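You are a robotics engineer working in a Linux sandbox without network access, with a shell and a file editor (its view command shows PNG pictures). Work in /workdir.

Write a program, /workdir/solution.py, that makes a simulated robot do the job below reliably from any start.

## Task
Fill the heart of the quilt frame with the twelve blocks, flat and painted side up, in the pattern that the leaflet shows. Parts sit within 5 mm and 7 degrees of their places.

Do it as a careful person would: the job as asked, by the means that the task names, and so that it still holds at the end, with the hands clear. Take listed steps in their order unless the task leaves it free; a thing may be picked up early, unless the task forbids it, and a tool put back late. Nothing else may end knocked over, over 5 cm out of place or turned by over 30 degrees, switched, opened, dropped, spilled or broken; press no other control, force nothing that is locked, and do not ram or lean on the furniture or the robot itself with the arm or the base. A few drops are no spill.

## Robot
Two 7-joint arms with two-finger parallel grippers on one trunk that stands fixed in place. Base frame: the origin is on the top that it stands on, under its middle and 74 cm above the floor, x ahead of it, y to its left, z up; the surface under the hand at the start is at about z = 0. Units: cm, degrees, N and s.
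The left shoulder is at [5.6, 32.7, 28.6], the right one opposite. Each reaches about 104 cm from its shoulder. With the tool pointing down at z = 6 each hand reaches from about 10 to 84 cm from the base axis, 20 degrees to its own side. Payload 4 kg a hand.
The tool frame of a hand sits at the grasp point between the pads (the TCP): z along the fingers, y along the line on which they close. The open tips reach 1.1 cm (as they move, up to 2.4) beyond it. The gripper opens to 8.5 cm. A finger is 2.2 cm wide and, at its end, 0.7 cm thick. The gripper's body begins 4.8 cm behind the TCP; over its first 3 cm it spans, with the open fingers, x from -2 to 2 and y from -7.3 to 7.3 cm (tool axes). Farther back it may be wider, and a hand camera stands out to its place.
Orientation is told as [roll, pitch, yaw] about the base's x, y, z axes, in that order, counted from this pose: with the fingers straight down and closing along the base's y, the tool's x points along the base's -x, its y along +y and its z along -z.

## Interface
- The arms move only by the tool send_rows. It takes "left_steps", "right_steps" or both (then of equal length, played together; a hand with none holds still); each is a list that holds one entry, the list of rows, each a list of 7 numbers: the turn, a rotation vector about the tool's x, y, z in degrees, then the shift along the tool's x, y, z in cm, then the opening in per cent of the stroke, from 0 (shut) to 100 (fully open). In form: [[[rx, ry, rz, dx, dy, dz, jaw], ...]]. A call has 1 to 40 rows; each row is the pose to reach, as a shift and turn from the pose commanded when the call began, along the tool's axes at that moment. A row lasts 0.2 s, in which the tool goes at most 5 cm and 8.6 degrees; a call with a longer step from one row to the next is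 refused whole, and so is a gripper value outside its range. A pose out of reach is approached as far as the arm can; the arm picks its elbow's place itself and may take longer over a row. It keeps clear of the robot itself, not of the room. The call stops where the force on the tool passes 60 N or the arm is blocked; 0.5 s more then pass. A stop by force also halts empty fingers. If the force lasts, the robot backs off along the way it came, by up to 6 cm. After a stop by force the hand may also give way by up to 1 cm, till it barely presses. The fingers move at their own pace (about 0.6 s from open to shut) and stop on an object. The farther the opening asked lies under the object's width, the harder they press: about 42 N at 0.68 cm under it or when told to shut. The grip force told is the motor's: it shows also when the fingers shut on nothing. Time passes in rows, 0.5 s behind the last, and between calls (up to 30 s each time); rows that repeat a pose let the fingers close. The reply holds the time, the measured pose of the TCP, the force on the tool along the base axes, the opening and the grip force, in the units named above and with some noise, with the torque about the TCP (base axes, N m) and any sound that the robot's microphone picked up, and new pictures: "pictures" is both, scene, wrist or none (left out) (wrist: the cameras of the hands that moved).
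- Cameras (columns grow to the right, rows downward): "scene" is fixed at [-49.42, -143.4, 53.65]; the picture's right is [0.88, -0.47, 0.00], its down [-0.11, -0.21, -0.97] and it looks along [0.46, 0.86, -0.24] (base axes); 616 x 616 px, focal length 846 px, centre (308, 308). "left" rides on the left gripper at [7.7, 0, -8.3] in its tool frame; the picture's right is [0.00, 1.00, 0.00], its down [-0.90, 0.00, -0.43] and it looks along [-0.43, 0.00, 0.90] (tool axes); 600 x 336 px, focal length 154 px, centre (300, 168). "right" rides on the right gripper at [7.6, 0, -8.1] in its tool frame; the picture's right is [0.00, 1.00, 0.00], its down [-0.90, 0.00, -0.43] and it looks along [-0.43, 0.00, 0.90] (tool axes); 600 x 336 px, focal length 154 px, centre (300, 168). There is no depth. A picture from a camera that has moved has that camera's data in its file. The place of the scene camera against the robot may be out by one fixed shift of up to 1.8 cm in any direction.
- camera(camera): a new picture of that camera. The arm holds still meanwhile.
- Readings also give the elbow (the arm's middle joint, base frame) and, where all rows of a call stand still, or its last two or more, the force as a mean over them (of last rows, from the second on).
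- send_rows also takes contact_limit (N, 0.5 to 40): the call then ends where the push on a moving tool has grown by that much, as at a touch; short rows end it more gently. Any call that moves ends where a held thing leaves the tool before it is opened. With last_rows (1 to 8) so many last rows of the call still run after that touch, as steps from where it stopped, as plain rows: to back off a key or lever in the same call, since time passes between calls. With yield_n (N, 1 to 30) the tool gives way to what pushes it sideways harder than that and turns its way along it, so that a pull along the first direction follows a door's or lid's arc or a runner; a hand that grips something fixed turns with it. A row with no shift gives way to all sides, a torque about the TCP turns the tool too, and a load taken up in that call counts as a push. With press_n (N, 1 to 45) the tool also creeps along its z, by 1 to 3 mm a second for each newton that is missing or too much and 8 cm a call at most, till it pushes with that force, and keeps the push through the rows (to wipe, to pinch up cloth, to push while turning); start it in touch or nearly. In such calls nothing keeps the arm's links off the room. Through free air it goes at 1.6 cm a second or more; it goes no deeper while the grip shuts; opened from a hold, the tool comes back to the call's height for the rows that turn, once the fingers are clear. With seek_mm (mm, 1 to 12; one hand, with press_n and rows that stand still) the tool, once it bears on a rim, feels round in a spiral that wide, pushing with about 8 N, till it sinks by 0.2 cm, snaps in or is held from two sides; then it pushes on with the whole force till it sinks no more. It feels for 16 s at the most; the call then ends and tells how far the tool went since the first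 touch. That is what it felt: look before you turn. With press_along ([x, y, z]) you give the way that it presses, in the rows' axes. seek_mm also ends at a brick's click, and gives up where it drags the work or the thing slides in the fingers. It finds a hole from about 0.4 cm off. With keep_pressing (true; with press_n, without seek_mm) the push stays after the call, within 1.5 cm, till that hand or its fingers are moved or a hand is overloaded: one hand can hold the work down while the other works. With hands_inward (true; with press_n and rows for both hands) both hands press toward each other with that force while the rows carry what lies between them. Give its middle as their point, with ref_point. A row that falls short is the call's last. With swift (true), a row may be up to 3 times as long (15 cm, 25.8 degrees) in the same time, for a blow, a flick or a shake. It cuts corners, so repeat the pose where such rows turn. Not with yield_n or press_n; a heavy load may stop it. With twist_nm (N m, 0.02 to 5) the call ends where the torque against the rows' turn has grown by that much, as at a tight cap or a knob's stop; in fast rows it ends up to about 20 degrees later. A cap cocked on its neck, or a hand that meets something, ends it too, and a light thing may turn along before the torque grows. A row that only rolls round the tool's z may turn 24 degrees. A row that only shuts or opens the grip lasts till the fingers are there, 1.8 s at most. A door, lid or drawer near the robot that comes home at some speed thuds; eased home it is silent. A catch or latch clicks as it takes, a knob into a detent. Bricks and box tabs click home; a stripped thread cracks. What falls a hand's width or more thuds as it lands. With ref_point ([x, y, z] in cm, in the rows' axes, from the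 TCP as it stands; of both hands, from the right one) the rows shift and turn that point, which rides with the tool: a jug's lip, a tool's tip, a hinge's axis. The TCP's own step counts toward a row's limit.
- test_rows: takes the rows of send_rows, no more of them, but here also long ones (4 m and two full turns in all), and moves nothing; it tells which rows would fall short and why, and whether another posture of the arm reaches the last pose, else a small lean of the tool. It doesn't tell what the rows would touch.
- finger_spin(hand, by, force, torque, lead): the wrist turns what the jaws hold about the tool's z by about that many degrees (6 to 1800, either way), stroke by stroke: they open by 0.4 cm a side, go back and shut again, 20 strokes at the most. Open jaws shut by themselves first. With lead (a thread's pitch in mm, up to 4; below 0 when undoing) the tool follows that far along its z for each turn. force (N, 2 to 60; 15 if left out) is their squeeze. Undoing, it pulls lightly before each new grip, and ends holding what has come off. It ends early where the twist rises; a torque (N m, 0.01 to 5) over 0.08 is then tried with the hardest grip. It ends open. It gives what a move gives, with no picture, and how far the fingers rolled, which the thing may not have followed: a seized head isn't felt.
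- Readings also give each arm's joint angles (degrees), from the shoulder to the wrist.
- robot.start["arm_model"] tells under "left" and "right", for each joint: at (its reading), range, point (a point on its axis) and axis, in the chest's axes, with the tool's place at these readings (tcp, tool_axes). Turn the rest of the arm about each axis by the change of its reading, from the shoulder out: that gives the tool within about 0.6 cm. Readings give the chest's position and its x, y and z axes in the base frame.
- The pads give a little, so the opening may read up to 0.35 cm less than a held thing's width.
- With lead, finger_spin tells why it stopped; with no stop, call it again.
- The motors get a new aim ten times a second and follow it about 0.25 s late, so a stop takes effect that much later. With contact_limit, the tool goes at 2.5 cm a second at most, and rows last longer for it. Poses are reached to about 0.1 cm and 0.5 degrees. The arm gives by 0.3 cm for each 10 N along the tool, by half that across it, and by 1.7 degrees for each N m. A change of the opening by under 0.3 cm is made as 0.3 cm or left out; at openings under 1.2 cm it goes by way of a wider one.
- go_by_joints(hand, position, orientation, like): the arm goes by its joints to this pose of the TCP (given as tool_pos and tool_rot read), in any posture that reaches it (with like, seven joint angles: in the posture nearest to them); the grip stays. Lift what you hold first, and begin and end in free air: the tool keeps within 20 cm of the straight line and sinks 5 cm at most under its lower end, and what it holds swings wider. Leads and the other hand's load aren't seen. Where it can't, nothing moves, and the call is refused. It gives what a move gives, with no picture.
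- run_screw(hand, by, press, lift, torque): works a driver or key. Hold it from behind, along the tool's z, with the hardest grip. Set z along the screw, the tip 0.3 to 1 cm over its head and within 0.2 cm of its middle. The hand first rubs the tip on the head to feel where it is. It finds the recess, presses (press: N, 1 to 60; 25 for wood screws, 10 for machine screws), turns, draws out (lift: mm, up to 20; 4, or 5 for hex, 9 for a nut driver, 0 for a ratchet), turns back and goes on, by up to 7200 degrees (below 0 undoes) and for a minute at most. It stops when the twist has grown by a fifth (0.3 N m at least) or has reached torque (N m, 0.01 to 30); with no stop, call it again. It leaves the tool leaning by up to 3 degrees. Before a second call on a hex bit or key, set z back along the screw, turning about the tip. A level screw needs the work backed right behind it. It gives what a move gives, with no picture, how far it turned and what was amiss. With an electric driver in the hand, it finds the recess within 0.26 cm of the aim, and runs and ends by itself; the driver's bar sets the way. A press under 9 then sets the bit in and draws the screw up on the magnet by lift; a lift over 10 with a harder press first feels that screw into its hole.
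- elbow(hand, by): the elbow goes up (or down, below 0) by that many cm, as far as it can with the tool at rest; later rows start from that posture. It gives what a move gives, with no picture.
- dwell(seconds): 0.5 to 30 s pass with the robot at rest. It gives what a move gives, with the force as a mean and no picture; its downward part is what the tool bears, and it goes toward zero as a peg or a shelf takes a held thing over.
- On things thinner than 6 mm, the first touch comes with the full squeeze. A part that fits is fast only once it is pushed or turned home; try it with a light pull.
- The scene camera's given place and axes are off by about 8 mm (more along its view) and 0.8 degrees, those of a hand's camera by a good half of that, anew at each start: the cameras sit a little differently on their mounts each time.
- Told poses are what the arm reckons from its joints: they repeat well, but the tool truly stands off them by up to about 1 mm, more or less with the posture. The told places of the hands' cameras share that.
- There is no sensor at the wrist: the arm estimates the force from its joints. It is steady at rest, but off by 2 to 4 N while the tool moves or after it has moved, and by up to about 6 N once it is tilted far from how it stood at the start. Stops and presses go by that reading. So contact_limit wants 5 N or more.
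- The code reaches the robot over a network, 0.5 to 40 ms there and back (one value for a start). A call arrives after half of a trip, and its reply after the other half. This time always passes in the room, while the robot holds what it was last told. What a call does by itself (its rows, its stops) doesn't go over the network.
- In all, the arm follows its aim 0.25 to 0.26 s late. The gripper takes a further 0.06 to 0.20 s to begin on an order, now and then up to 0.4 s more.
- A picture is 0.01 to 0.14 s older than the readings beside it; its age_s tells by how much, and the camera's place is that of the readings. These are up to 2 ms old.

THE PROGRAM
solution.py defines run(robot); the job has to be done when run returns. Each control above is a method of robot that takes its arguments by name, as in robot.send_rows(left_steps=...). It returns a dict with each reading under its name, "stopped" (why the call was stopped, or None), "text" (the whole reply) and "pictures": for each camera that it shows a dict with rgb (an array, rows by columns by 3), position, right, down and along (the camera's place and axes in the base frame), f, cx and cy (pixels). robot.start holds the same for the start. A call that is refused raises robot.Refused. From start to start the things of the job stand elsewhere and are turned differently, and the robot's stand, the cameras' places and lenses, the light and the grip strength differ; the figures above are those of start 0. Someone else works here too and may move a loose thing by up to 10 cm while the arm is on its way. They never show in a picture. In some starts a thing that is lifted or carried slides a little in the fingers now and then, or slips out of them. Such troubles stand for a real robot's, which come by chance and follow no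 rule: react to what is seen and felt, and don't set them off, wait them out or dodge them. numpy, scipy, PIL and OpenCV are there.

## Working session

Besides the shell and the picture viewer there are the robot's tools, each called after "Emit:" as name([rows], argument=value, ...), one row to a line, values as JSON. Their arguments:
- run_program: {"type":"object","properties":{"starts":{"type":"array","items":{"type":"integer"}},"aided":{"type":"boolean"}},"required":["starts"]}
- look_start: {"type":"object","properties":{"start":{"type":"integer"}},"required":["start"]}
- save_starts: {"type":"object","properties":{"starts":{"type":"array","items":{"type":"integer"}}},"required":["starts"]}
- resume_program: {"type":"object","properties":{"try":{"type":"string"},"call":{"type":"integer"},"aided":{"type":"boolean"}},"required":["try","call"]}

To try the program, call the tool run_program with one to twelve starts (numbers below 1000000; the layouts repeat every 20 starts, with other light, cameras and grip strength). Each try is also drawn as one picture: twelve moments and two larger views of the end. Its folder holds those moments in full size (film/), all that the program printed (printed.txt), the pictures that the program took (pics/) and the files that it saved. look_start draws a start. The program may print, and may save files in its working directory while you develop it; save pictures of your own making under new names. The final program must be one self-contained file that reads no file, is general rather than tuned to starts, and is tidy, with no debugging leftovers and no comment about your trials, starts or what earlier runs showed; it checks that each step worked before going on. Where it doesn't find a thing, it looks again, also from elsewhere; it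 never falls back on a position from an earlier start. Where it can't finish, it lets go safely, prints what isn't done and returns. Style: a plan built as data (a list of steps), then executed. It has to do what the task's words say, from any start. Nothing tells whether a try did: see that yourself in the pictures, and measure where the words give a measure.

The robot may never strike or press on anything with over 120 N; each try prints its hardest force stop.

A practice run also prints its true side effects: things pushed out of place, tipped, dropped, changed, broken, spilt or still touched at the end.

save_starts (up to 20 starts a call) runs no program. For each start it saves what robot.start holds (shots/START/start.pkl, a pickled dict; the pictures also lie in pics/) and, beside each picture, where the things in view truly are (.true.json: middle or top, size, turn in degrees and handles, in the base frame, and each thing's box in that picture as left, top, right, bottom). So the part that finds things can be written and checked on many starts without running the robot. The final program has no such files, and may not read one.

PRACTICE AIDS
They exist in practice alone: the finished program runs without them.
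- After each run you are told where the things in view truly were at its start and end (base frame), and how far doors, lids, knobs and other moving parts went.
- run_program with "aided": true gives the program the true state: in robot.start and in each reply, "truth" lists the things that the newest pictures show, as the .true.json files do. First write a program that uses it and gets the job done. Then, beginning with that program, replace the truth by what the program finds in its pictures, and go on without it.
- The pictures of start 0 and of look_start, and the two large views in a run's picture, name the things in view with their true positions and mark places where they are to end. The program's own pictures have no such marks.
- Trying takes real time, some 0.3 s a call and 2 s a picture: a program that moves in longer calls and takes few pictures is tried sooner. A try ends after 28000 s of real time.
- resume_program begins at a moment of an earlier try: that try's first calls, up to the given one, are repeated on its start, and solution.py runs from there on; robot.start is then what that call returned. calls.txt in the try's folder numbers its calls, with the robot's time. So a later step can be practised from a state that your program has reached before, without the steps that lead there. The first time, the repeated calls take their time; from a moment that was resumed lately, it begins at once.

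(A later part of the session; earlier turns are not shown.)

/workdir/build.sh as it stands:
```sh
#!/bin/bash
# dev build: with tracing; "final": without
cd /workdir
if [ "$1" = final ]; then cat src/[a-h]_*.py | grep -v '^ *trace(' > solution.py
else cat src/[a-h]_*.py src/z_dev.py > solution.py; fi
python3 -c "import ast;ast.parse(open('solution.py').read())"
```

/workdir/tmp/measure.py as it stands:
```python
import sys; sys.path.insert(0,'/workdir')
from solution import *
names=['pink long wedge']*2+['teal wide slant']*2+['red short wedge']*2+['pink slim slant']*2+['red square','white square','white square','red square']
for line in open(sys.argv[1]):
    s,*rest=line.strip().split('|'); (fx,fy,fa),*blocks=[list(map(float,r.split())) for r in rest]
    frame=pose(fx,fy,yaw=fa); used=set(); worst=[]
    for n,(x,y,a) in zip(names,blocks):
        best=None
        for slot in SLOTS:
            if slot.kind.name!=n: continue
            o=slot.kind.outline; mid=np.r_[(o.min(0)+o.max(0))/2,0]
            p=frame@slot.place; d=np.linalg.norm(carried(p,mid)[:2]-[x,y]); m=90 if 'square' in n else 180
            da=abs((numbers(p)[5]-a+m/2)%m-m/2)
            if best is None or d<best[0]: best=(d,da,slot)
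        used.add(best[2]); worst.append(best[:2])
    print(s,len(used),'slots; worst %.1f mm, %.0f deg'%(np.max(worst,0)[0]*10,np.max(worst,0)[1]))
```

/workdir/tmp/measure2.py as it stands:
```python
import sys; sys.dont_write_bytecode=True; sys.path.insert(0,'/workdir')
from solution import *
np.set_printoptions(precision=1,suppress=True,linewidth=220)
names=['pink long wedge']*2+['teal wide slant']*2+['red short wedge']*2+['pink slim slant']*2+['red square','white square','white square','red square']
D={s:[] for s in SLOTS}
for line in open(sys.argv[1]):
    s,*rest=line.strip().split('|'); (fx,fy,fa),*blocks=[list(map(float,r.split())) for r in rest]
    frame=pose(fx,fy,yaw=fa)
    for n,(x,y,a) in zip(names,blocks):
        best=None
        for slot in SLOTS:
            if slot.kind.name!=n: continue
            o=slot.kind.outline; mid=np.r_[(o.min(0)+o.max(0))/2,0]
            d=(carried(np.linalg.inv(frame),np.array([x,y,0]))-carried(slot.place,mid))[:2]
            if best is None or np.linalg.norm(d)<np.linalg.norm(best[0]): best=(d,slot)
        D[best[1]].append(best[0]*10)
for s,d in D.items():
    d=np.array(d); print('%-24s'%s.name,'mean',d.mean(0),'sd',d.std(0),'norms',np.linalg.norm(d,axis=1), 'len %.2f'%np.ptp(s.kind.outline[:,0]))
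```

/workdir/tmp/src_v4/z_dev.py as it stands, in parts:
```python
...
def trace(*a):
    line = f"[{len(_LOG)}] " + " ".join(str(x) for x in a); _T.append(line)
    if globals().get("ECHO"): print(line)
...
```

Emit:
run_program(starts=[50,51,52,53,54,55,56,57,58,59])

```text
start 50: the program ran to its end; ended at 751 s after 364 calls; force stops 0; side effects: none; picture: runs/022_start50/film.png
truly, at the start (base frame, cm): quilt frame middle [20.5, 9.7, 1.8], turned -87.0 degrees; pink long wedge block middle [36.3, -32.4, 0.9], turned 166.0 degrees; pink long wedge block middle [1.9, 49.9, 0.9], turned -16.0 degrees; teal wide slant block middle [36.1, 46.6, 0.9], turned -117.0 degrees; teal wide slant block middle [12.7, -7.3, 0.9], turned 170.0 degrees; red short wedge block middle [29.3, -17.5, 0.9], turned 106.0 degrees; red short wedge block middle [1.6, 22.7, 0.9], turned -21.0 degrees; pink slim slant block middle [14.3, -15.8, 0.9], turned 120.0 degrees; pink slim slant block middle [27.0, 43.1, 0.9], turned -11.0 degrees; red square block middle [21.2, 26.6, 0.9], turned -86.0 degrees; white square block middle [7.2, -21.8, 0.9], turned 121.0 degrees; white square block middle [29.8, 35.3, 0.9], turned 160.0 degrees; red square block middle [46.1, -20.2, 0.9], turned 38.0 degrees; leaflet middle [44.3, 6.5, 13.3], turned -90.0 degrees
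truly, at the end (base frame, cm): quilt frame middle [20.5, 9.7, 1.8], turned -87.0 degrees; pink long wedge block middle [18.3, 5.9, 3.5], turned -42.0 degrees; pink long wedge block middle [17.8, 13.2, 3.5], turned -132.0 degrees; teal wide slant block middle [23.7, 14.5, 3.5], turned -42.0 degrees; teal wide slant block middle [24.2, 5.3, 3.5], turned -132.0 degrees; red short wedge block middle [24.6, 18.3, 3.5], turned -42.0 degrees; red short wedge block middle [25.7, 1.6, 3.5], turned -131.0 degrees; pink slim slant block middle [27.2, 13.8, 3.5], turned -87.0 degrees; pink slim slant block middle [27.7, 6.5, 3.5], turned -87.0 degrees; red square block middle [19.2, 9.6, 3.5], turned -132.0 degrees; white square block middle [21.4, 12.1, 3.5], turned -42.0 degrees; white square block middle [21.6, 7.3, 3.5], turned 48.0 degrees; red square block middle [23.8, 9.8, 3.5], turned 48.0 degrees; white arrow shaft middle [25.8, -49.0, 1.2], turned 0.0 degrees; white arrow feather middle [30.0, -40.1, 0.5], turned 8.0 degrees; round sign middle [25.8, -66.5, 2.1], turned -90.0 degrees
Setback: the pink long wedge block has left the fingers.
All twelve blocks lie in the heart.

start 51: the program ran to its end; ended at 718 s after 369 calls; force stops 0; side effects: none; picture: runs/022_start51/film.png
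truly, at the start (base frame, cm): quilt frame middle [36.4, 4.6, 1.8], turned -89.0 degrees; pink long wedge block middle [39.0, -18.2, 0.9], turned 89.0 degrees; pink long wedge block middle [31.7, 25.6, 0.9], turned 157.0 degrees; teal wide slant block middle [45.4, 42.1, 0.9], turned -138.0 degrees; teal wide slant block middle [18.0, -6.9, 0.9], turned -164.0 degrees; red short wedge block middle [53.4, -24.7, 0.9], turned -92.0 degrees; red short wedge block middle [28.0, 39.9, 0.9], turned -85.0 degrees; pink slim slant block middle [31.8, -24.8, 0.9], turned 97.0 degrees; pink slim slant block middle [47.1, 29.2, 0.9], turned -142.0 degrees; red square block middle [19.2, 27.8, 0.9], turned 96.0 degrees; white square block middle [32.5, -38.4, 0.9], turned 139.0 degrees; white square block middle [16.9, 39.9, 0.9], turned -109.0 degrees; red square block middle [28.8, -18.0, 0.9], turned -96.0 degrees; leaflet middle [63.0, 5.8, 13.3], turned -90.0 degrees
truly, at the end (base frame, cm): quilt frame middle [36.4, 4.6, 1.8], turned -89.0 degrees; pink long wedge block middle [34.0, 1.1, 3.5], turned -44.0 degrees; pink long wedge block middle [33.9, 8.2, 3.5], turned -134.0 degrees; teal wide slant block middle [39.8, 9.3, 3.5], turned 136.0 degrees; teal wide slant block middle [39.9, 0.0, 3.5], turned -134.0 degrees; red short wedge block middle [40.9, 12.9, 3.5], turned -44.0 degrees; red short wedge block middle [41.2, -3.6, 3.5], turned -134.0 degrees; pink slim slant block middle [43.5, 8.3, 3.5], turned 92.0 degrees; pink slim slant block middle [43.4, 1.1, 3.5], turned 91.0 degrees; red square block middle [39.8, 4.7, 3.5], turned 136.0 degrees; white square block middle [37.5, 2.3, 3.5], turned 136.0 degrees; white square block middle [37.4, 7.0, 3.5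], turned 136.0 degrees; red square block middle [35.1, 4.6, 3.5], turned 136.0 degrees; white arrow shaft middle [35.8, -54.0, 1.2], turned 0.0 degrees; white arrow feather middle [40.0, -45.1, 0.5], turned 8.0 degrees; brown arrow head middle [28.9, -46.3, 0.5], turned -15.0 degrees
Setback: the pink long wedge block has left the fingers.
Setback: the red square block has left the fingers.
Setback: the teal wide slant block has left the fingers.
All twelve blocks lie in the heart.

start 52: the program ran to its end; ended at 786 s after 399 calls; force stops 0; side effects: none; picture: runs/022_start52/film.png
truly, at the start (base frame, cm): quilt frame middle [34.4, 6.7, 1.8], turned -86.0 degrees; pink long wedge block middle [42.0, -20.3, 0.9], turned 9.0 degrees; pink long wedge block middle [41.9, 22.9, 0.9], turned -179.0 degrees; teal wide slant block middle [34.1, 38.3, 0.9], turned 90.0 degrees; teal wide slant block middle [26.8, -18.5, 0.9], turned 21.0 degrees; red short wedge block middle [32.7, -27.5, 0.9], turned 169.0 degrees; red short wedge block middle [56.3, 47.1, 0.9], turned 17.0 degrees; pink slim slant block middle [46.0, -35.8, 0.9], turned -11.0 degrees; pink slim slant block middle [61.4, 35.2, 0.9], turned 51.0 degrees; red square block middle [11.7, 19.4, 0.9], turned 137.0 degrees; white square block middle [17.8, -31.0, 0.9], turned -81.0 degrees; white square block middle [25.1, 28.3, 0.9], turned 162.0 degrees; red square block middle [49.0, -28.9, 0.9], turned -103.0 degrees; leaflet middle [61.3, 1.9, 13.3], turned -90.0 degrees
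truly, at the end (base frame, cm): quilt frame middle [34.4, 6.7, 1.8], turned -86.0 degrees; pink long wedge block middle [32.2, 3.0, 3.5], turned -41.0 degrees; pink long wedge block middle [31.7, 10.1, 3.5], turned -131.0 degrees; teal wide slant block middle [37.6, 11.5, 3.5], turned -41.0 degrees; teal wide slant block middle [38.2, 2.3, 3.5], turned 49.0 degrees; red short wedge block middle [38.5, 15.3, 3.5], turned -40.0 degrees; red short wedge block middle [39.7, -1.4, 3.5], turned -132.0 degrees; pink slim slant block middle [41.2, 10.9, 3.5], turned 94.0 degrees; pink slim slant block middle [41.9, 3.5, 3.5], turned -88.0 degrees; red square block middle [37.8, 7.0, 3.5], turned 49.0 degrees; white square block middle [35.3, 9.1, 3.5], turned -131.0 degrees; white square block middle [35.6, 4.5, 3.5], turned 49.0 degrees; red square block middle [33.1, 6.6, 3.5], turned -41.0 degrees; white arrow shaft middle [35.8, -54.0, 1.2], turned 0.0 degrees; white arrow feather middle [40.0, -45.1, 0.5], turned 8.0 degrees; brown arrow head middle [28.9, -46.3, 0.5], turned -15.0 degrees
Setback: the fingers shut to 2.24 cm on the teal wide slant block.
Setback: the teal wide slant block has left the fingers.
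Setback: the red short wedge block has left the fingers.
Setback: the fingers shut to 2.28 cm on the red short wedge block.
Setback: the fingers shut to 2.32 cm on the red short wedge block.
All twelve blocks lie in the heart.

start 53: the program ran to its end; ended at 544 s after 293 calls; force stops 0; side effects: none; picture: runs/022_start53/film.png
truly, at the start (base frame, cm): quilt frame middle [36.0, 2.9, 1.8], turned -84.0 degrees; pink long wedge block middle [54.6, -18.8, 0.9], turned -9.0 degrees; pink long wedge block middle [41.7, 21.3, 0.9], turned 179.0 degrees; teal wide slant block middle [17.2, 42.4, 0.9], turned 2.0 degrees; teal wide slant block middle [14.2, -12.0, 0.9], turned 0.0 degrees; red short wedge block middle [36.8, -22.6, 0.9], turned 91.0 degrees; red short wedge block middle [26.5, 28.0, 0.9], turned 169.0 degrees; pink slim slant block middle [20.8, -34.8, 0.9], turned -59.0 degrees; pink slim slant block middle [32.3, 41.7, 0.9], turned -114.0 degrees; red square block middle [29.1, 20.8, 0.9], turned -3.0 degrees; white square block middle [32.2, -33.2, 0.9], turned -105.0 degrees; white square block middle [38.7, 29.3, 0.9], turned -60.0 degrees; red square block middle [43.6, -17.2, 0.9], turned 77.0 degrees; leaflet middle [61.7, 7.7, 13.3], turned -89.0 degrees
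truly, at the end (base frame, cm): quilt frame middle [36.0, 2.9, 1.8], turned -84.0 degrees; pink long wedge block middle [33.2, 6.3, 3.5], turned -129.0 degrees; pink long wedge block middle [34.0, -1.0, 3.5], turned -39.0 degrees; teal wide slant block middle [39.0, 7.8, 3.5], turned -39.0 degrees; teal wide slant block middle [40.0, -1.5, 3.5], turned 52.0 degrees; red short wedge block middle [39.8, 11.5, 3.5], turned -39.0 degrees; red short wedge block middle [41.7, -4.9, 3.5], turned -129.0 degrees; pink slim slant block middle [42.7, 7.2, 3.5], turned -84.0 degrees; pink slim slant block middle [43.6, 0.0, 3.5], turned 96.0 degrees; red square block middle [34.8, 2.7, 3.5], turned -39.0 degrees; white square block middle [36.8, 5.3, 3.5], turned -39.0 degrees; white square block middle [37.4, 0.6, 3.5], turned -129.0 degrees; red square block middle [39.4, 3.2, 3.5], turned 51.0 degrees; white arrow shaft middle [35.8, -54.0, 1.2], turned 0.0 degrees; white arrow feather middle [40.0, -45.1, 0.5], turned 8.0 degrees; brown arrow head middle [28.9, -46.3, 0.5], turned -15.0 degrees
All twelve blocks lie in the heart.

start 54: the program ran to its end; ended at 600 s after 331 calls; force stops 0; side effects: none; picture: runs/022_start54/film.png
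truly, at the start (base frame, cm): quilt frame middle [36.1, 34.8, 1.8], turned -83.0 degrees; pink long wedge block middle [17.6, 9.6, 0.9], turned 18.0 degrees; pink long wedge block middle [32.7, 54.6, 0.9], turned 178.0 degrees; teal wide slant block middle [33.6, 67.6, 0.9], turned 112.0 degrees; teal wide slant block middle [16.9, 26.8, 0.9], turned -167.0 degrees; red short wedge block middle [43.4, 2.7, 0.9], turned 43.0 degrees; red short wedge block middle [11.6, 65.1, 0.9], turned -51.0 degrees; pink slim slant block middle [32.1, 0.5, 0.9], turned -87.0 degrees; pink slim slant block middle [46.2, 72.1, 0.9], turned 93.0 degrees; red square block middle [53.4, 66.2, 0.9], turned 148.0 degrees; white square block middle [28.9, 14.2, 0.9], turned 117.0 degrees; white square block middle [22.2, 65.6, 0.9], turned -41.0 degrees; red square block middle [40.2, 16.7, 0.9], turned 66.0 degrees; leaflet middle [61.4, 26.7, 13.3], turned -87.0 degrees; white arrow feather middle [40.0, -15.1, 0.5], turned 8.0 degrees; brown arrow head middle [28.9, -16.3, 0.5], turned -15.0 degrees
truly, at the end (base frame, cm): quilt frame middle [36.1, 34.8, 1.8], turned -83.0 degrees; pink long wedge block middle [33.9, 31.0, 3.5], turned -38.0 degrees; pink long wedge block middle [33.2, 38.1, 3.5], turned -129.0 degrees; teal wide slant block middle [39.0, 39.7, 3.5], turned 141.0 degrees; teal wide slant block middle [40.0, 30.6, 3.5], turned 51.0 degrees; red short wedge block middle [39.7, 43.6, 3.5], turned -38.0 degrees; red short wedge block middle [41.5, 27.2, 3.5], turned -128.0 degrees; pink slim slant block middle [42.7, 39.2, 3.5], turned -83.0 degrees; pink slim slant block middle [43.5, 32.1, 3.5], turned 96.0 degrees; red square block middle [39.4, 35.2, 3.5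], turned 141.0 degrees; white square block middle [36.8, 37.3, 3.5], turned 141.0 degrees; white square block middle [37.3, 32.6, 3.5], turned -129.0 degrees; red square block middle [34.7, 34.7, 3.5], turned 51.0 degrees; leaflet middle [61.4, 26.7, 13.3], turned -87.0 degrees; brown arrow shaft middle [35.8, -59.0, 1.2], turned 0.0 degrees; round sign middle [35.8, -41.5, 2.1], turned -90.0 degrees
Setback: the red short wedge block has slid in the fingers.
Setback: a block in the frame lies amiss.
All twelve blocks lie in the heart.

start 55: the program ran to its end; ended at 726 s after 367 calls; force stops 0; side effects: none; picture: runs/022_start55/film.png
truly, at the start (base frame, cm): quilt frame middle [33.8, 14.5, 1.8], turned -107.0 degrees; pink long wedge block middle [14.4, -19.2, 0.9], turned 123.0 degrees; pink long wedge block middle [43.4, 33.1, 0.9], turned 178.0 degrees; teal wide slant block middle [42.9, 48.3, 0.9], turned -14.0 degrees; teal wide slant block middle [38.5, -7.6, 0.9], turned -158.0 degrees; red short wedge block middle [38.3, -19.0, 0.9], turned 44.0 degrees; red short wedge block middle [15.4, 34.8, 0.9], turned 142.0 degrees; pink slim slant block middle [19.4, -7.2, 0.9], turned -85.0 degrees; pink slim slant block middle [30.9, 47.1, 0.9], turned -173.0 degrees; red square block middle [29.4, 53.9, 0.9], turned 158.0 degrees; white square block middle [50.6, -12.1, 0.9], turned 158.0 degrees; white square block middle [38.3, 41.4, 0.9], turned 110.0 degrees; red square block middle [30.7, -16.8, 0.9], turned -106.0 degrees; leaflet middle [62.5, 16.5, 13.3], turned -90.0 degrees
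truly, at the end (base frame, cm): quilt frame middle [33.8, 14.5, 1.8], turned -107.0 degrees; pink long wedge block middle [32.5, 18.6, 3.5], turned -152.0 degrees; pink long wedge block middle [30.4, 11.8, 3.5], turned -62.0 degrees; teal wide slant block middle [38.5, 18.0, 3.5], turned -62.0 degrees; teal wide slant block middle [35.7, 9.0, 3.5], turned -152.0 degrees; red short wedge block middle [40.8, 21.2, 3.5], turned -62.0 degrees; red short wedge block middle [35.9, 5.3, 3.5], turned -152.0 degrees; pink slim slant block middle [41.6, 16.0, 3.5], turned -106.0 degrees; pink slim slant block middle [39.5, 8.9, 3.5], turned 73.0 degrees; red square block middle [37.2, 13.5, 3.5], turned 118.0 degrees; white square block middle [34.2, 12.0, 3.5], turned -152.0 degrees; white square block middle [35.6, 16.5, 3.5], turned 28.0 degrees; red square block middle [32.7, 14.9, 3.5], turned -62.0 degrees; leaflet middle [63.2, -61.5, 13.3], turned -90.0 degrees; white arrow shaft middle [35.8, -44.0, 1.2], turned 0.0 degrees; round sign middle [35.8, -61.5, 2.1], turned -90.0 degrees
Setback: the pink long wedge block has left the fingers.
Setback: the white square block has left the fingers.
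All twelve blocks lie in the heart.

start 56: the program ran to its end; ended at 562 s after 284 calls; force stops 0; side effects: none; picture: runs/022_start56/film.png
truly, at the start (base frame, cm): quilt frame middle [36.9, 5.2, 1.8], turned -83.0 degrees; pink long wedge block middle [46.9, -20.6, 0.9], turned 92.0 degrees; pink long wedge block middle [41.6, 36.0, 0.9], turned -95.0 degrees; teal wide slant block middle [60.8, 41.1, 0.9], turned -20.0 degrees; teal wide slant block middle [16.9, -26.7, 0.9], turned 86.0 degrees; red short wedge block middle [37.5, -26.2, 0.9], turned 171.0 degrees; red short wedge block middle [33.6, 40.4, 0.9], turned 34.0 degrees; pink slim slant block middle [17.7, -14.6, 0.9], turned 135.0 degrees; pink slim slant block middle [16.0, 19.9, 0.9], turned -80.0 degrees; red square block middle [25.6, 22.5, 0.9], turned 88.0 degrees; white square block middle [20.2, -37.9, 0.9], turned -113.0 degrees; white square block middle [22.3, 35.9, 0.9], turned 173.0 degrees; red square block middle [54.0, -26.5, 0.9], turned 166.0 degrees; leaflet middle [61.9, 6.9, 13.3], turned -88.0 degrees
truly, at the end (base frame, cm): quilt frame middle [36.9, 5.2, 1.8], turned -83.0 degrees; pink long wedge block middle [34.9, 1.3, 3.5], turned -37.0 degrees; pink long wedge block middle [34.0, 8.5, 3.5], turned -127.0 degrees; teal wide slant block middle [39.8, 10.2, 3.5], turned -38.0 degrees; teal wide slant block middle [40.9, 1.0, 3.5], turned 53.0 degrees; red short wedge block middle [40.4, 14.0, 3.5], turned -39.0 degrees; red short wedge block middle [42.8, -2.5, 3.5], turned -128.0 degrees; pink slim slant block middle [43.6, 9.9, 3.5], turned 97.0 degrees; pink slim slant block middle [44.3, 2.5, 3.5], turned -82.0 degrees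; red square block middle [40.2, 5.7, 3.5], turned 52.0 degrees; white square block middle [38.3, 2.9, 3.5], turned -127.0 degrees; white square block middle [37.6, 7.7, 3.5], turned 52.0 degrees; red square block middle [35.7, 5.0, 3.5], turned -127.0 degrees; white arrow shaft middle [35.8, -54.0, 1.2], turned 0.0 degrees; white arrow feather middle [40.0, -45.1, 0.5], turned 8.0 degrees; brown arrow head middle [28.9, -46.3, 0.5], turned -15.0 degrees
All twelve blocks lie in the heart.

start 57: the program ran to its end; ended at 743 s after 362 calls; force stops 1, the hardest at 60 N; side effects: none; picture: runs/022_start57/film.png
truly, at the start (base frame, cm): quilt frame middle [33.1, 20.3, 1.8], turned -81.0 degrees; pink long wedge block middle [33.3, -8.7, 0.9], turned -177.0 degrees; pink long wedge block middle [34.9, 59.2, 0.9], turned -150.0 degrees; teal wide slant block middle [40.3, 43.9, 0.9], turned -77.0 degrees; teal wide slant block middle [42.4, -18.9, 0.9], turned 145.0 degrees; red short wedge block middle [20.7, -20.4, 0.9], turned 108.0 degrees; red short wedge block middle [26.0, 48.4, 0.9], turned -98.0 degrees; pink slim slant block middle [13.5, 12.2, 0.9], turned 117.0 degrees; red square block middle [58.6, 50.0, 0.9], turned 57.0 degrees; white square block middle [48.4, -6.1, 0.9], turned 79.0 degrees; white square block middle [16.5, 41.5, 0.9], turned -133.0 degrees; red square block middle [29.4, -20.0, 0.9], turned 23.0 degrees; leaflet middle [58.2, 20.5, 13.3], turned -90.0 degrees; white arrow feather middle [35.0, -30.1, 0.5], turned 8.0 degrees; brown arrow head middle [23.9, -31.3, 0.5], turned -15.0 degrees
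truly, at the end (base frame, cm): quilt frame middle [33.1, 20.3, 1.8], turned -81.0 degrees; pink long wedge block middle [31.3, 16.4, 3.5], turned -36.0 degrees; pink long wedge block middle [30.1, 23.5, 3.5], turned -126.0 degrees; teal wide slant block middle [35.8, 25.4, 3.5], turned -36.0 degrees; teal wide slant block middle [37.3, 16.3, 3.5], turned -126.0 degrees; red short wedge block middle [36.5, 29.3, 3.5], turned -36.0 degrees; red short wedge block middle [39.0, 12.9, 3.5], turned -126.0 degrees; pink slim slant block middle [39.5, 25.0, 3.5], turned 98.0 degrees; pink slim slant block middle [40.7, 17.9, 3.5], turned -81.0 degrees; red square block middle [31.8, 20.1, 3.5], turned -36.0 degrees; white square block middle [34.5, 18.1, 3.5], turned 144.0 degrees; white square block middle [33.8, 22.7, 3.5], turned -126.0 degrees; red square block middle [36.5, 20.8, 3.5], turned 54.0 degrees; leaflet middle [58.2, -56.5, 13.3], turned -90.0 degrees; round sign middle [30.8, -56.5, 2.1], turned -90.0 degrees; leaflet middle [58.2, 20.5, 13.3], turned -90.0 degrees
Setback: the white square block has left the fingers.
All twelve blocks lie in the heart.

start 58: the program ran to its end; ended at 607 s after 323 calls; force stops 0; side effects: none; picture: runs/022_start58/film.png
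truly, at the start (base frame, cm): quilt frame middle [36.7, 5.2, 1.8], turned -99.0 degrees; pink long wedge block middle [43.0, -16.5, 0.9], turned 28.0 degrees; pink long wedge block middle [41.7, 22.7, 0.9], turned -180.0 degrees; teal wide slant block middle [47.6, 41.5, 0.9], turned -10.0 degrees; teal wide slant block middle [28.3, -12.5, 0.9], turned -169.0 degrees; red short wedge block middle [62.7, -23.5, 0.9], turned 135.0 degrees; red short wedge block middle [36.8, 42.7, 0.9], turned -112.0 degrees; pink slim slant block middle [42.7, -31.4, 0.9], turned 0.0 degrees; pink slim slant block middle [29.5, 27.2, 0.9], turned -85.0 degrees; red square block middle [22.3, 28.5, 0.9], turned -19.0 degrees; white square block middle [28.2, -38.6, 0.9], turned 32.0 degrees; white square block middle [42.0, 31.2, 0.9], turned -156.0 degrees; red square block middle [18.2, -9.5, 0.9], turned -170.0 degrees; leaflet middle [61.6, 4.1, 13.3], turned -88.0 degrees
truly, at the end (base frame, cm): quilt frame middle [36.7, 5.2, 1.8], turned -99.0 degrees; pink long wedge block middle [33.8, 2.0, 3.5], turned -54.0 degrees; pink long wedge block middle [34.7, 9.1, 3.5], turned -144.0 degrees; teal wide slant block middle [40.8, 9.3, 3.5], turned -53.0 degrees; teal wide slant block middle [39.4, 0.0, 3.5], turned -144.0 degrees; red short wedge block middle [42.5, 12.7, 3.5], turned -53.0 degrees; red short wedge block middle [40.0, -3.7, 3.5], turned -144.0 degrees; pink slim slant block middle [44.3, 7.8, 3.5], turned 81.0 degrees; pink slim slant block middle [43.1, 0.5, 3.5], turned -99.0 degrees; red square block middle [35.4, 5.3, 3.5], turned -54.0 degrees; white square block middle [38.1, 7.3, 3.5], turned -143.0 degrees; white square block middle [37.4, 2.7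, 3.5], turned 126.0 degrees; red square block middle [40.1, 4.6, 3.5], turned -144.0 degrees; white arrow shaft middle [35.8, -54.0, 1.2], turned 0.0 degrees; white arrow feather middle [40.0, -45.1, 0.5], turned 8.0 degrees; brown arrow head middle [28.9, -46.3, 0.5], turned -15.0 degrees
Setback: the pink long wedge block has left the fingers.
Setback: the red square block has left the fingers.
All twelve blocks lie in the heart.

start 59: the program ran to its end; ended at 624 s after 327 calls; force stops 0; side effects: none; picture: runs/022_start59/film.png
truly, at the start (base frame, cm): quilt frame middle [31.5, 10.4, 1.8], turned -83.0 degrees; pink long wedge block middle [39.9, -23.4, 0.9], turned -93.0 degrees; pink long wedge block middle [33.5, 48.4, 0.9], turned -19.0 degrees; teal wide slant block middle [38.1, 32.7, 0.9], turned 93.0 degrees; teal wide slant block middle [12.1, -3.2, 0.9], turned -158.0 degrees; red short wedge block middle [7.2, -21.0, 0.9], turned 120.0 degrees; red short wedge block middle [2.9, 24.2, 0.9], turned -22.0 degrees; pink slim slant block middle [19.4, -25.7, 0.9], turned -116.0 degrees; pink slim slant block middle [28.0, 33.5, 0.9], turned -55.0 degrees; red square block middle [44.3, 28.5, 0.9], turned 15.0 degrees; white square block middle [16.9, -18.6, 0.9], turned 14.0 degrees; white square block middle [43.7, 40.8, 0.9], turned -165.0 degrees; red square block middle [23.9, -10.5, 0.9], turned -27.0 degrees; leaflet middle [58.2, 10.5, 13.3], turned -90.0 degrees
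truly, at the end (base frame, cm): quilt frame middle [31.5, 10.4, 1.8], turned -83.0 degrees; pink long wedge block middle [29.5, 6.4, 3.5], turned -38.0 degrees; pink long wedge block middle [28.6, 13.6, 3.5], turned -129.0 degrees; teal wide slant block middle [34.4, 15.5, 3.5], turned -38.0 degrees; teal wide slant block middle [35.5, 6.1, 3.5], turned -128.0 degrees; red short wedge block middle [35.2, 19.2, 3.5], turned -38.0 degrees; red short wedge block middle [37.2, 2.7, 3.5], turned -128.0 degrees; pink slim slant block middle [38.2, 14.8, 3.5], turned 96.0 degrees; pink slim slant block middle [39.1, 7.6, 3.5], turned -83.0 degrees; red square block middle [30.3, 10.2, 3.5], turned -38.0 degrees; white square block middle [32.8, 8.1, 3.5], turned 52.0 degrees; white square block middle [32.4, 12.9, 3.5], turned 52.0 degrees; red square block middle [34.9, 10.7, 3.5], turned 52.0 degrees; leaflet middle [58.2, -66.5, 13.3], turned -90.0 degrees; white arrow feather middle [35.0, -40.1, 0.5], turned 8.0 degrees; white arrow shaft middle [30.8, -49.0, 1.2], turned 0.0 degrees
All twelve blocks lie in the heart.
```

```bash
cd /workdir && cat > tmp/ends22.txt <<'EOF'
50|20.5 9.7 -87|18.3 5.9 -42|17.8 13.2 -132|23.7 14.5 -42|24.2 5.3 -132|24.6 18.3 -42|25.7 1.6 -131|27.2 13.8 -87|27.7 6.5 -87|19.2 9.6 -132|21.4 12.1 -42|21.6 7.3 48|23.8 9.8 48
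51|36.4 4.6 -89|34.0 1.1 -44|33.9 8.2 -134|39.8 9.3 136|39.9 0.0 -134|40.9 12.9 -44|41.2 -3.6 -134|43.5 8.3 92|43.4 1.1 91|39.8 4.7 136|37.5 2.3 136|37.4 7.0 136|35.1 4.6 136
52|34.4 6.7 -86|32.2 3.0 -41|31.7 10.1 -131|37.6 11.5 -41|38.2 2.3 49|38.5 15.3 -40|39.7 -1.4 -132|41.2 10.9 94|41.9 3.5 -88|37.8 7.0 49|35.3 9.1 -131|35.6 4.5 49|33.1 6.6 -41
53|36.0 2.9 -84|33.2 6.3 -129|34.0 -1.0 -39|39.0 7.8 -39|40.0 -1.5 52|39.8 11.5 -39|41.7 -4.9 -129|42.7 7.2 -84|43.6 0.0 96|34.8 2.7 -39|36.8 5.3 -39|37.4 0.6 -129|39.4 3.2 51
54|36.1 34.8 -83|33.9 31.0 -38|33.2 38.1 -129|39.0 39.7 141|40.0 30.6 51|39.7 43.6 -38|41.5 27.2 -128|42.7 39.2 -83|43.5 32.1 96|39.4 35.2 141|36.8 37.3 141|37.3 32.6 -129|34.7 34.7 51
55|33.8 14.5 -107|32.5 18.6 -152|30.4 11.8 -62|38.5 18.0 -62|35.7 9.0 -152|40.8 21.2 -62|35.9 5.3 -152|41.6 16.0 -106|39.5 8.9 73|37.2 13.5 118|34.2 12.0 -152|35.6 16.5 28|32.7 14.9 -62
56|36.9 5.2 -83|34.9 1.3 -37|34.0 8.5 -127|39.8 10.2 -38|40.9 1.0 53|40.4 14.0 -39|42.8 -2.5 -128|43.6 9.9 97|44.3 2.5 -82|40.2 5.7 52|38.3 2.9 -127|37.6 7.7 52|35.7 5.0 -127
57|33.1 20.3 -81|31.3 16.4 -36|30.1 23.5 -126|35.8 25.4 -36|37.3 16.3 -126|36.5 29.3 -36|39.0 12.9 -126|39.5 25.0 98|40.7 17.9 -81|31.8 20.1 -36|34.5 18.1 144|33.8 22.7 -126|36.5 20.8 54
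58|36.7 5.2 -99|33.8 2.0 -54|34.7 9.1 -144|40.8 9.3 -53|39.4 0.0 -144|42.5 12.7 -53|40.0 -3.7 -144|44.3 7.8 81|43.1 0.5 -99|35.4 5.3 -54|38.1 7.3 -143|37.4 2.7 126|40.1 4.6 -144
59|31.5 10.4 -83|29.5 6.4 -38|28.6 13.6 -129|34.4 15.5 -38|35.5 6.1 -128|35.2 19.2 -38|37.2 2.7 -128|38.2 14.8 96|39.1 7.6 -83|30.3 10.2 -38|32.8 8.1 52|32.4 12.9 52|34.9 10.7 52
EOF
python3 -B tmp/measure.py tmp/ends22.txt; python3 tmp/measure2.py tmp/ends22.txt
python3 - <<'EOF'
for s in (52,54,57):
    c=[l.split() for l in open(f'/workdir/runs/022_start{s}/calls.txt')]
    print(s,''.join({'go_by_joints':'g','camera':'C(%s)'%x[0],'send_rows':'.'}.get(x[3],'?') for x in c))
    print([x for x in c if len(x)>4])
EOF
```

```text
50 12 slots; worst 3.3 mm, 1 deg
51 12 slots; worst 2.6 mm, 1 deg
52 12 slots; worst 2.5 mm, 2 deg
53 12 slots; worst 2.6 mm, 1 deg
54 12 slots; worst 4.3 mm, 1 deg
55 12 slots; worst 2.3 mm, 1 deg
56 12 slots; worst 2.9 mm, 1 deg
57 12 slots; worst 2.3 mm, 1 deg
58 12 slots; worst 2.8 mm, 1 deg
59 12 slots; worst 2.2 mm, 1 deg
right pink long wedge    mean [-0.  -0.5] sd [0.8 0.8] norms [0.8 1.5 0.8 0.7 2.6 0.7 0.7 0.3 0.4 1.5] len 13.29
left pink long wedge     mean [-0.  -0.8] sd [0.5 0.4] norms [1.2 0.6 0.6 0.8 0.8 0.7 0.8 0.7 2.  1.1] len 13.29
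middle red square        mean [ 0.2 -0.7] sd [0.5 0.7] norms [1.1 1.  1.  0.7 2.1 0.7 0.5 1.2 1.4 0.5] len 3.27
right white square       mean [-0.3 -1.5] sd [0.7 0.7] norms [2.3 1.6 2.  0.6 2.9 1.5 1.1 1.6 1.2 1.9] len 3.27
left white square        mean [ 0.5 -1.4] sd [0.5 0.6] norms [1.8 1.6 1.5 1.8 2.  0.7 2.  1.9 1.8 0.3] len 3.27
middle red square        mean [ 0.1 -2. ] sd [0.6 0.7] norms [3.1 2.  2.  2.  2.8 0.7 2.8 1.7 1.6 2.2] len 3.27
right teal wide slant    mean [-1.2 -1.4] sd [0.6 0.5] norms [2.5 2.3 1.9 0.8 2.9 2.  2.  2.1 1.5 1.6] len 9.89
left teal wide slant     mean [ 1.8 -1.2] sd [0.6 0.3] norms [2.3 2.  2.5 2.6 3.2 1.5 2.2 2.3 2.2 1.4] len 9.89
right red short wedge    mean [-0.7 -1.2] sd [0.8 1.2] norms [0.6 1.9 1.3 0.3 4.3 2.3 0.9 2.1 2.  1.2] len 6.58
left red short wedge     mean [ 0.6 -1.7] sd [0.8 0.8] norms [2.9 2.4 1.6 2.6 2.  1.3 2.9 0.7 2.8 1.2] len 6.58
right pink slim slant    mean [ 0.3 -1. ] sd [0.6 1. ] norms [1.8 2.6 1.3 1.  1.9 1.4 1.9 0.8 1.5 1.1] len 6.91
left pink slim slant     mean [-0.7 -1.1] sd [1.  0.9] norms [3.3 0.4 1.7 0.9 1.2 2.1 2.5 1.5 1.9 0.5] len 6.91
52 ggC(3)gC(5)gC(7)ggC(10)gC(12)gC(14).ggC(18)....gC(24)............C(37)gC(39)....gC(45)............C(58).gC(61)....gC(67)...........C(79).gC(82)....gC(88)...........C(100).gggC(105)....gC(111)...........C(123).gggC(128)....ggC(135)...........C(147).gggC(152)......gC(160)gC(162)gggC(166).g....g....gC(179)....gC(185)gC(187).gC(190)....gC(196)...........C(208)gggC(212)....ggC(219)...........C(231).g......gC(241)gC(243)gC(245).g....gC(253)gC(255)ggC(258).gC(261)....ggC(268)...........C(280)gC(282)......gggC(292)gC(294)gggC(298)......gggC(308)gC(310)gggC(314)....gC(320)...........C(332)gC(334)gC(336)gC(338).g.........C(350).ggC(354)....ggC(361)...........C(373).ggC(377)....ggC(384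)...........C(396)gC(398)g
[]
54 ggC(3)gC(5)gC(7)gggC(11)gC(13)gC(15).gggC(20)....gC(26)............C(39).ggggC(45)....gC(51)............C(64).gC(67)....gC(73)...........C(85).gC(88)....gC(94)...........C(106)gC(108)....gC(114)...........C(126).gC(129)....ggC(136)...........C(148).gggC(153)....ggC(160)...........C(172).gggC(177)....gC(183)...........C(195).gC(198)....ggC(205)...........C(217)gC(219)....gC(225)g....gC(232)gC(234)gC(236)....gC(242)...........C(254).gC(257)....ggC(264)g....gC(271)gC(273)gC(275).g.........C(287).gC(290)....gC(296)...........C(308)gC(310)....gC(316)...........C(328)gC(330)g
[]
57 ggC(3)gC(5)gC(7)gggC(11)gC(13)gC(15).ggC(19)....gC(25)............C(38).ggg......gC(50)gC(52).gC(55)....ggC(62)............C(75).ggC(79)....ggC(86)...........C(98)ggC(101)....ggC(108)...........C(120)gC(122)....ggggC(131)gC(133).gggC(138)....gC(144)...........C(156)ggggC(161)....gC(167)...........C(179).ggC(183)....gC(189)...........C(201).gggC(206)....gC(212)...........C(224).gC(227)....gC(233)...........C(245)gC(247)....gC(253)...........C(265).gg......ggC(277)gC(279)gC(281)gg......gC(291)gggC(295)ggggC(300).gC(303)....gg....ggC(316)....gC(322)...........C(334).ggggC(340)....gC(346)...........C(358)gC(360)gg
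[]
```

```bash
cd /workdir && grep -h -E '^\[[0-9]+\] insert' runs/016_*/trace.txt runs/019_*/trace.txt | sed -E 's/^\[[0-9]+\] insert (.*) bite ([0-9.]+) height ([0-9.]+).*/\1 \3/' | sort | uniq -c
python3 - <<'EOF'
import glob,re,numpy as np
for f in sorted(glob.glob('/workdir/runs/01[69]_*/trace.txt')):
    hist={}
    for l in open(f):
        m=re.match(r'\[(\d+)\]\s+laid (.*?) \[\s*(\S+)\s+(\S+)\s*\] yaw (\S+)',l)
        if m and ('short' in m[2] or 'slim' in m[2]): hist.setdefault(m[2],[]).append((int(m[1]),float(m[3]),float(m[4])))
    print(f.split('/')[-2])
    for k,v in hist.items(): print('   %-24s'%k,' '.join('(%.0f,%.0f)'%(x*100,y*100) for _,x,y in v))
EOF
```

```text
     14 left pink long wedge 0.04
      1 left pink slim slant 0.49
      1 left pink slim slant 0.54
      1 left pink slim slant 0.56
      1 left pink slim slant 0.57
      1 left pink slim slant 0.63
      3 left pink slim slant 0.66
      1 left pink slim slant 0.67
      2 left pink slim slant 0.69
      1 left pink slim slant 0.72
      1 left pink slim slant 0.73
      1 left pink slim slant 0.74
      1 left red short wedge 0.50
      1 left red short wedge 0.51
      2 left red short wedge 0.54
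      1 left red short wedge 0.58
      1 left red short wedge 0.60
      2 left red short wedge 0.61
      1 left red short wedge 0.62
      1 left red short wedge 0.66
      1 left red short wedge 0.67
      1 left red short wedge 0.74
      2 left red short wedge 0.75
      1 left teal wide slant 0.50
      1 left teal wide slant 0.51
      1 left teal wide slant 0.54
      1 left teal wide slant 0.58
      1 left teal wide slant 0.59
      1 left teal wide slant 0.60
      1 left teal wide slant 0.61
      1 left teal wide slant 0.62
      2 left teal wide slant 0.63
      2 left teal wide slant 0.65
      1 left teal wide slant 0.69
      1 left teal wide slant 0.70
      1 left white square 0.55
      1 left white square 0.57
      2 left white square 0.61
      1 left white square 0.63
      1 left white square 0.65
      1 left white square 0.66
      2 left white square 0.67
      1 left white square 0.68
      1 left white square 0.69
      1 left white square 0.70
      1 left white square 0.71
      1 left white square 0.73
      1 middle red square 0.41
      1 middle red square 0.42
      1 middle red square 0.49
      1 middle red square 0.50
      2 middle red square 0.51
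      1 middle red square 0.54
      1 middle red square 0.55
      1 middle red square 0.56
      1 middle red square 0.57
      1 middle red square 0.58
      2 middle red square 0.59
      1 middle red square 0.60
      1 middle red square 0.61
      1 middle red square 0.62
      3 middle red square 0.64
      1 middle red square 0.65
      1 middle red square 0.66
      1 middle red square 0.67
      1 middle red square 0.68
      1 middle red square 0.69
      2 middle red square 0.72
      1 middle red square 0.73
      1 middle red square 0.75
     14 right pink long wedge 0.04
      2 right pink slim slant 0.50
      2 right pink slim slant 0.60
      1 right pink slim slant 0.62
      2 right pink slim slant 0.63
      1 right pink slim slant 0.66
      1 right pink slim slant 0.69
      1 right pink slim slant 0.70
      2 right pink slim slant 0.73
      1 right pink slim slant 0.74
      1 right pink slim slant 0.75
      1 right red short wedge 0.50
      1 right red short wedge 0.52
      1 right red short wedge 0.54
      1 right red short wedge 0.56
      3 right red short wedge 0.60
      1 right red short wedge 0.61
      1 right red short wedge 0.63
      1 right red short wedge 0.65
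      1 right red short wedge 0.66
      2 right red short wedge 0.67
      1 right red short wedge 0.71
      1 right teal wide slant 0.44
      1 right teal wide slant 0.51
      1 right teal wide slant 0.53
      1 right teal wide slant 0.56
      1 right teal wide slant 0.57
      1 right teal wide slant 0.59
      1 right teal wide slant 0.61
      2 right teal wide slant 0.62
      1 right teal wide slant 0.64
      1 right teal wide slant 0.66
      2 right teal wide slant 0.68
      1 right teal wide slant 0.72
      1 right white square 0.56
      1 right white square 0.57
      2 right white square 0.58
      1 right white square 0.60
      1 right white square 0.63
      2 right white square 0.66
      1 right white square 0.67
      1 right white square 0.70
      1 right white square 0.74
      3 right white square 0.75
016_start24
   right red short wedge    (-17,-7) (-19,-7) (-19,-9) (-20,-2) (-8,-17) (-7,-20) (-6,-19) (-5,-21)
   left red short wedge     (1,2) (-0,-8) (5,-12)
   right pink slim slant    (3,-14) (-1,-14) (-0,-13) (1,-16)
   left pink slim slant     (10,-15) (8,-18)
016_start30
   right red short wedge    (-28,7) (-27,9) (-25,10) (-5,-13)
   left red short wedge     (18,4) (18,-1) (20,-2) (16,-1) (0,-16) (7,-14)
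   right pink slim slant    (7,-16) (-4,-18)
   left pink slim slant     (-10,-11) (-7,-13)
016_start32
   right red short wedge    (-13,-17) (-15,-12) (4,-32) (4,-27) (3,-31)
   left red short wedge     (4,-29) (13,-24) (7,-33) (11,-33)
   right pink slim slant    (11,-1) (13,6) (-3,-0) (-4,-1)
   left pink slim slant     (-13,-19) (-10,-23)
016_start33
   right red short wedge    (-15,-17) (-13,-17) (-12,-17) (-12,-7) (-15,-14) (-16,-10) (-15,-12)
   left red short wedge     (13,-9) (9,-8) (10,-8) (7,-7) (8,-12)
   right pink slim slant    (-7,-10) (3,-8) (5,-7) (6,-8)
   left pink slim slant     (3,-6) (-0,-4)
016_start35
   right red short wedge    (-13,-9) (-17,-11) (-15,-13) (-7,-17) (-3,-19) (-5,-20) (-8,-19)
   left red short wedge     (7,8) (9,10) (9,12) (-2,-3) (2,-8)
   right pink slim slant    (-3,-7) (6,-8) (4,-9) (4,-10)
   left pink slim slant     (-0,-13) (-1,-13)
016_start39
   right red short wedge    (-16,-8) (-15,-12) (-14,-11) (-15,-8) (-9,-19) (-6,-17) (-6,-17)
   left red short wedge     (12,-20) (13,-18) (14,-18) (1,-25) (3,-26)
   right pink slim slant    (7,-3) (14,-1) (18,-1) (20,-1)
   left pink slim slant     (13,2) (11,4)
019_start20
   right red short wedge    (-3,-15) (-7,-5) (-7,-8) (-7,-7) (-4,-13)
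   left red short wedge     (5,-6) (17,1) (16,1) (-2,-9) (2,-19)
   right pink slim slant    (1,-9) (9,-7) (8,-8) (14,-9)
   left pink slim slant     (0,-16) (2,-14)
019_start23
   right red short wedge    (-6,8) (-12,8) (-11,8) (-9,7) (4,-3) (-2,-1) (5,-6)
   left red short wedge     (11,-7) (13,-11) (-1,-27) (2,-29) (3,-28)
   right pink slim slant    (2,-17) (-14,-18) (-7,-19) (-9,-22)
   left pink slim slant     (-12,-17) (-8,-18) (-4,-21)
019_start29
   right red short wedge    (-8,-15) (-9,-14) (-9,-15) (-7,-18) (-15,-11) (-16,-15) (-7,-20)
   left red short wedge     (7,-14) (8,-13) (9,-15) (7,-13) (-2,-23) (-2,-25) (-1,-28)
   right pink slim slant    (-6,-4) (-12,-5) (-6,-5) (-9,-9)
   left pink slim slant     (-20,1) (-12,-2) (-10,-3)
019_start31
   right red short wedge    (-16,-2) (-17,-5) (-15,-5) (-14,-7) (-15,-7) (-24,-1) (-17,-9) (-23,-4) (-23,-2) (-17,-8) (-28,2) (-25,-1) (-17,-9) (-18,-9) (-19,-7) (-28,1) (-20,-3) (-19,-8) (-28,-0)
   left red short wedge     (19,-12) (17,-23) (16,-25) (18,-28) (17,-28) (18,-26) (18,-27) (14,-27) (18,-27) (18,-26) (15,-27) (16,-30) (19,-27) (15,-27) (19,-27) (17,-27) (15,-27)
   right pink slim slant    (-4,-1) (-4,-1) (-4,-1) (-6,-1) (-10,-6) (-11,-3) (-6,-4) (-10,-5) (-13,-2) (-10,-2) (-10,-4) (-6,-4) (-9,-4) (-13,-6) (-13,-3) (-10,-1) (-10,-4) (-13,-3)
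   left pink slim slant     (-11,-8) (-13,-7) (-14,-11) (-19,-9) (-12,-10) (-14,-10) (-20,-8) (-17,-7) (-14,-8) (-13,-11) (-11,-10) (-13,-9) (-20,-8) (-16,-7) (-14,-8) (-19,-9)
019_start34
   right red short wedge    (-16,4) (-18,6) (-17,5) (2,-10) (-1,-13)
   left red short wedge     (17,1) (16,3) (19,1) (16,1) (2,-14) (9,-11)
   right pink slim slant    (6,5) (-0,5) (2,5)
   left pink slim slant     (-6,-14) (-3,-16)
019_start36
   right red short wedge    (-7,-16) (-6,-18) (-12,-13) (-9,-11) (-12,-12) (-12,-12)
   left red short wedge     (13,-8) (5,-16) (7,-25)
   right pink slim slant    (13,-7) (13,-7) (10,-7) (13,-9)
   left pink slim slant     (15,-3) (17,-3)
019_start37
   right red short wedge    (-20,-18) (-5,-33) (4,-32)
   left red short wedge     (20,-11) (25,-9) (23,-10) (19,-5) (2,-28) (-1,-28)
   right pink slim slant    (-7,1) (-19,-2) (-6,3)
   left pink slim slant     (-24,-19) (-7,-22)
019_start38
   right red short wedge    (6,11) (1,3) (-0,-7)
   left red short wedge     (-2,-29) (13,-21) (11,-21) (10,-25) (4,-35)
   right pink slim slant    (-2,-15) (-1,-18)
   left pink slim slant     (-0,-2)
```

```bash
cd /workdir && ls runs/022_start57/pics | grep png | tr '\n' ' '; echo; sed -n '262,322p' runs/022_start57/calls.txt | tr '\n' ';'; echo; sed -n '38,56p' runs/022_start57/calls.txt | tr '\n' ';'
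```

```text
000_left.png 000_right.png 000_scene.png 004_right.png 007_right.png 009_right.png 016_left.png 019_left.png 021_left.png 027_right.png 035_right.png 051_right.png 067_left.png 070_left.png 074_left.png 082_left.png 097_left.png 102_left.png 110_left.png 123_left.png 128_right.png 135_right.png 149_right.png 151_right.png 162_left.png 164_left.png 170_right.png 176_right.png 189_right.png 195_left.png 201_left.png 214_left.png 219_right.png 225_right.png 238_right.png 243_left.png 250_left.png 262_left.png 266_left.png 272_left.png 285_left.png 287_left.png 293_left.png 306_left.png 319_left.png 321_left.png 323_left.png 334_left.png 339_right.png 344_left.png 348_left.png 361_left.png 367_left.png 380_left.png 386_right.png 393_right.png 405_right.png 407_right.png 
262 516.9 s send_rows;263 517.8 s send_rows;264 519.5 s send_rows;265 519.6 s camera;266 524.4 s send_rows;267 526.0 s go_by_joints;268 527.6 s go_by_joints;269 529.8 s send_rows;270 532.3 s send_rows;271 533.3 s send_rows;272 540.8 s send_rows;273 541.8 s send_rows;274 542.9 s send_rows;275 544.2 s go_by_joints;276 547.8 s go_by_joints;277 547.8 s camera;278 552.0 s go_by_joints;279 552.1 s camera;280 560.0 s go_by_joints;281 560.1 s camera;282 566.4 s go_by_joints;283 568.4 s go_by_joints;284 570.5 s send_rows;285 573.0 s send_rows;286 574.0 s send_rows;287 579.2 s send_rows;288 580.3 s send_rows;289 581.5 s send_rows;290 584.2 s go_by_joints;291 584.2 s camera;292 594.2 s go_by_joints;293 599.1 s go_by_joints;294 603.9 s go_by_joints;295 603.9 s camera;296 609.0 s go_by_joints;297 613.7 s go_by_joints;298 617.1 s go_by_joints;299 620.4 s go_by_joints;300 620.5 s camera;301 629.8 s send_rows;302 641.6 s go_by_joints;303 641.7 s camera;304 642.9 s send_rows;305 644.6 s send_rows;306 646.4 s send_rows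;307 647.7 s send_rows;308 650.0 s go_by_joints;309 652.4 s go_by_joints;310 657.3 s send_rows;311 658.8 s send_rows;312 660.0 s send_rows;313 661.1 s send_rows;314 663.5 s go_by_joints;315 665.4 s go_by_joints;316 665.5 s camera;317 666.7 s send_rows;318 668.2 s send_rows;319 670.0 s send_rows;320 671.3 s send_rows;321 673.3 s go_by_joints;322 673.4 s camera;
38 94.3 s camera;39 102.8 s send_rows;40 105.5 s go_by_joints;41 108.2 s go_by_joints;42 111.4 s go_by_joints;43 113.6 s send_rows;44 116.1 s send_rows;45 117.1 s send_rows;46 121.8 s send_rows;47 122.8 s send_rows;48 124.0 s send_rows;49 128.3 s go_by_joints;50 128.3 s camera;51 135.3 s go_by_joints;52 135.3 s camera;53 137.4 s send_rows;54 143.3 s go_by_joints;55 143.3 s camera;56 144.5 s send_rows;
```

```bash
cd /workdir && cp solution.py tmp/final_022.py && ./build.sh && tail -5 solution.py | head -3
```

```text
    try: _run(_Rec(robot))
    except Exception: print(traceback.format_exc()[-700:])
    finally:
```

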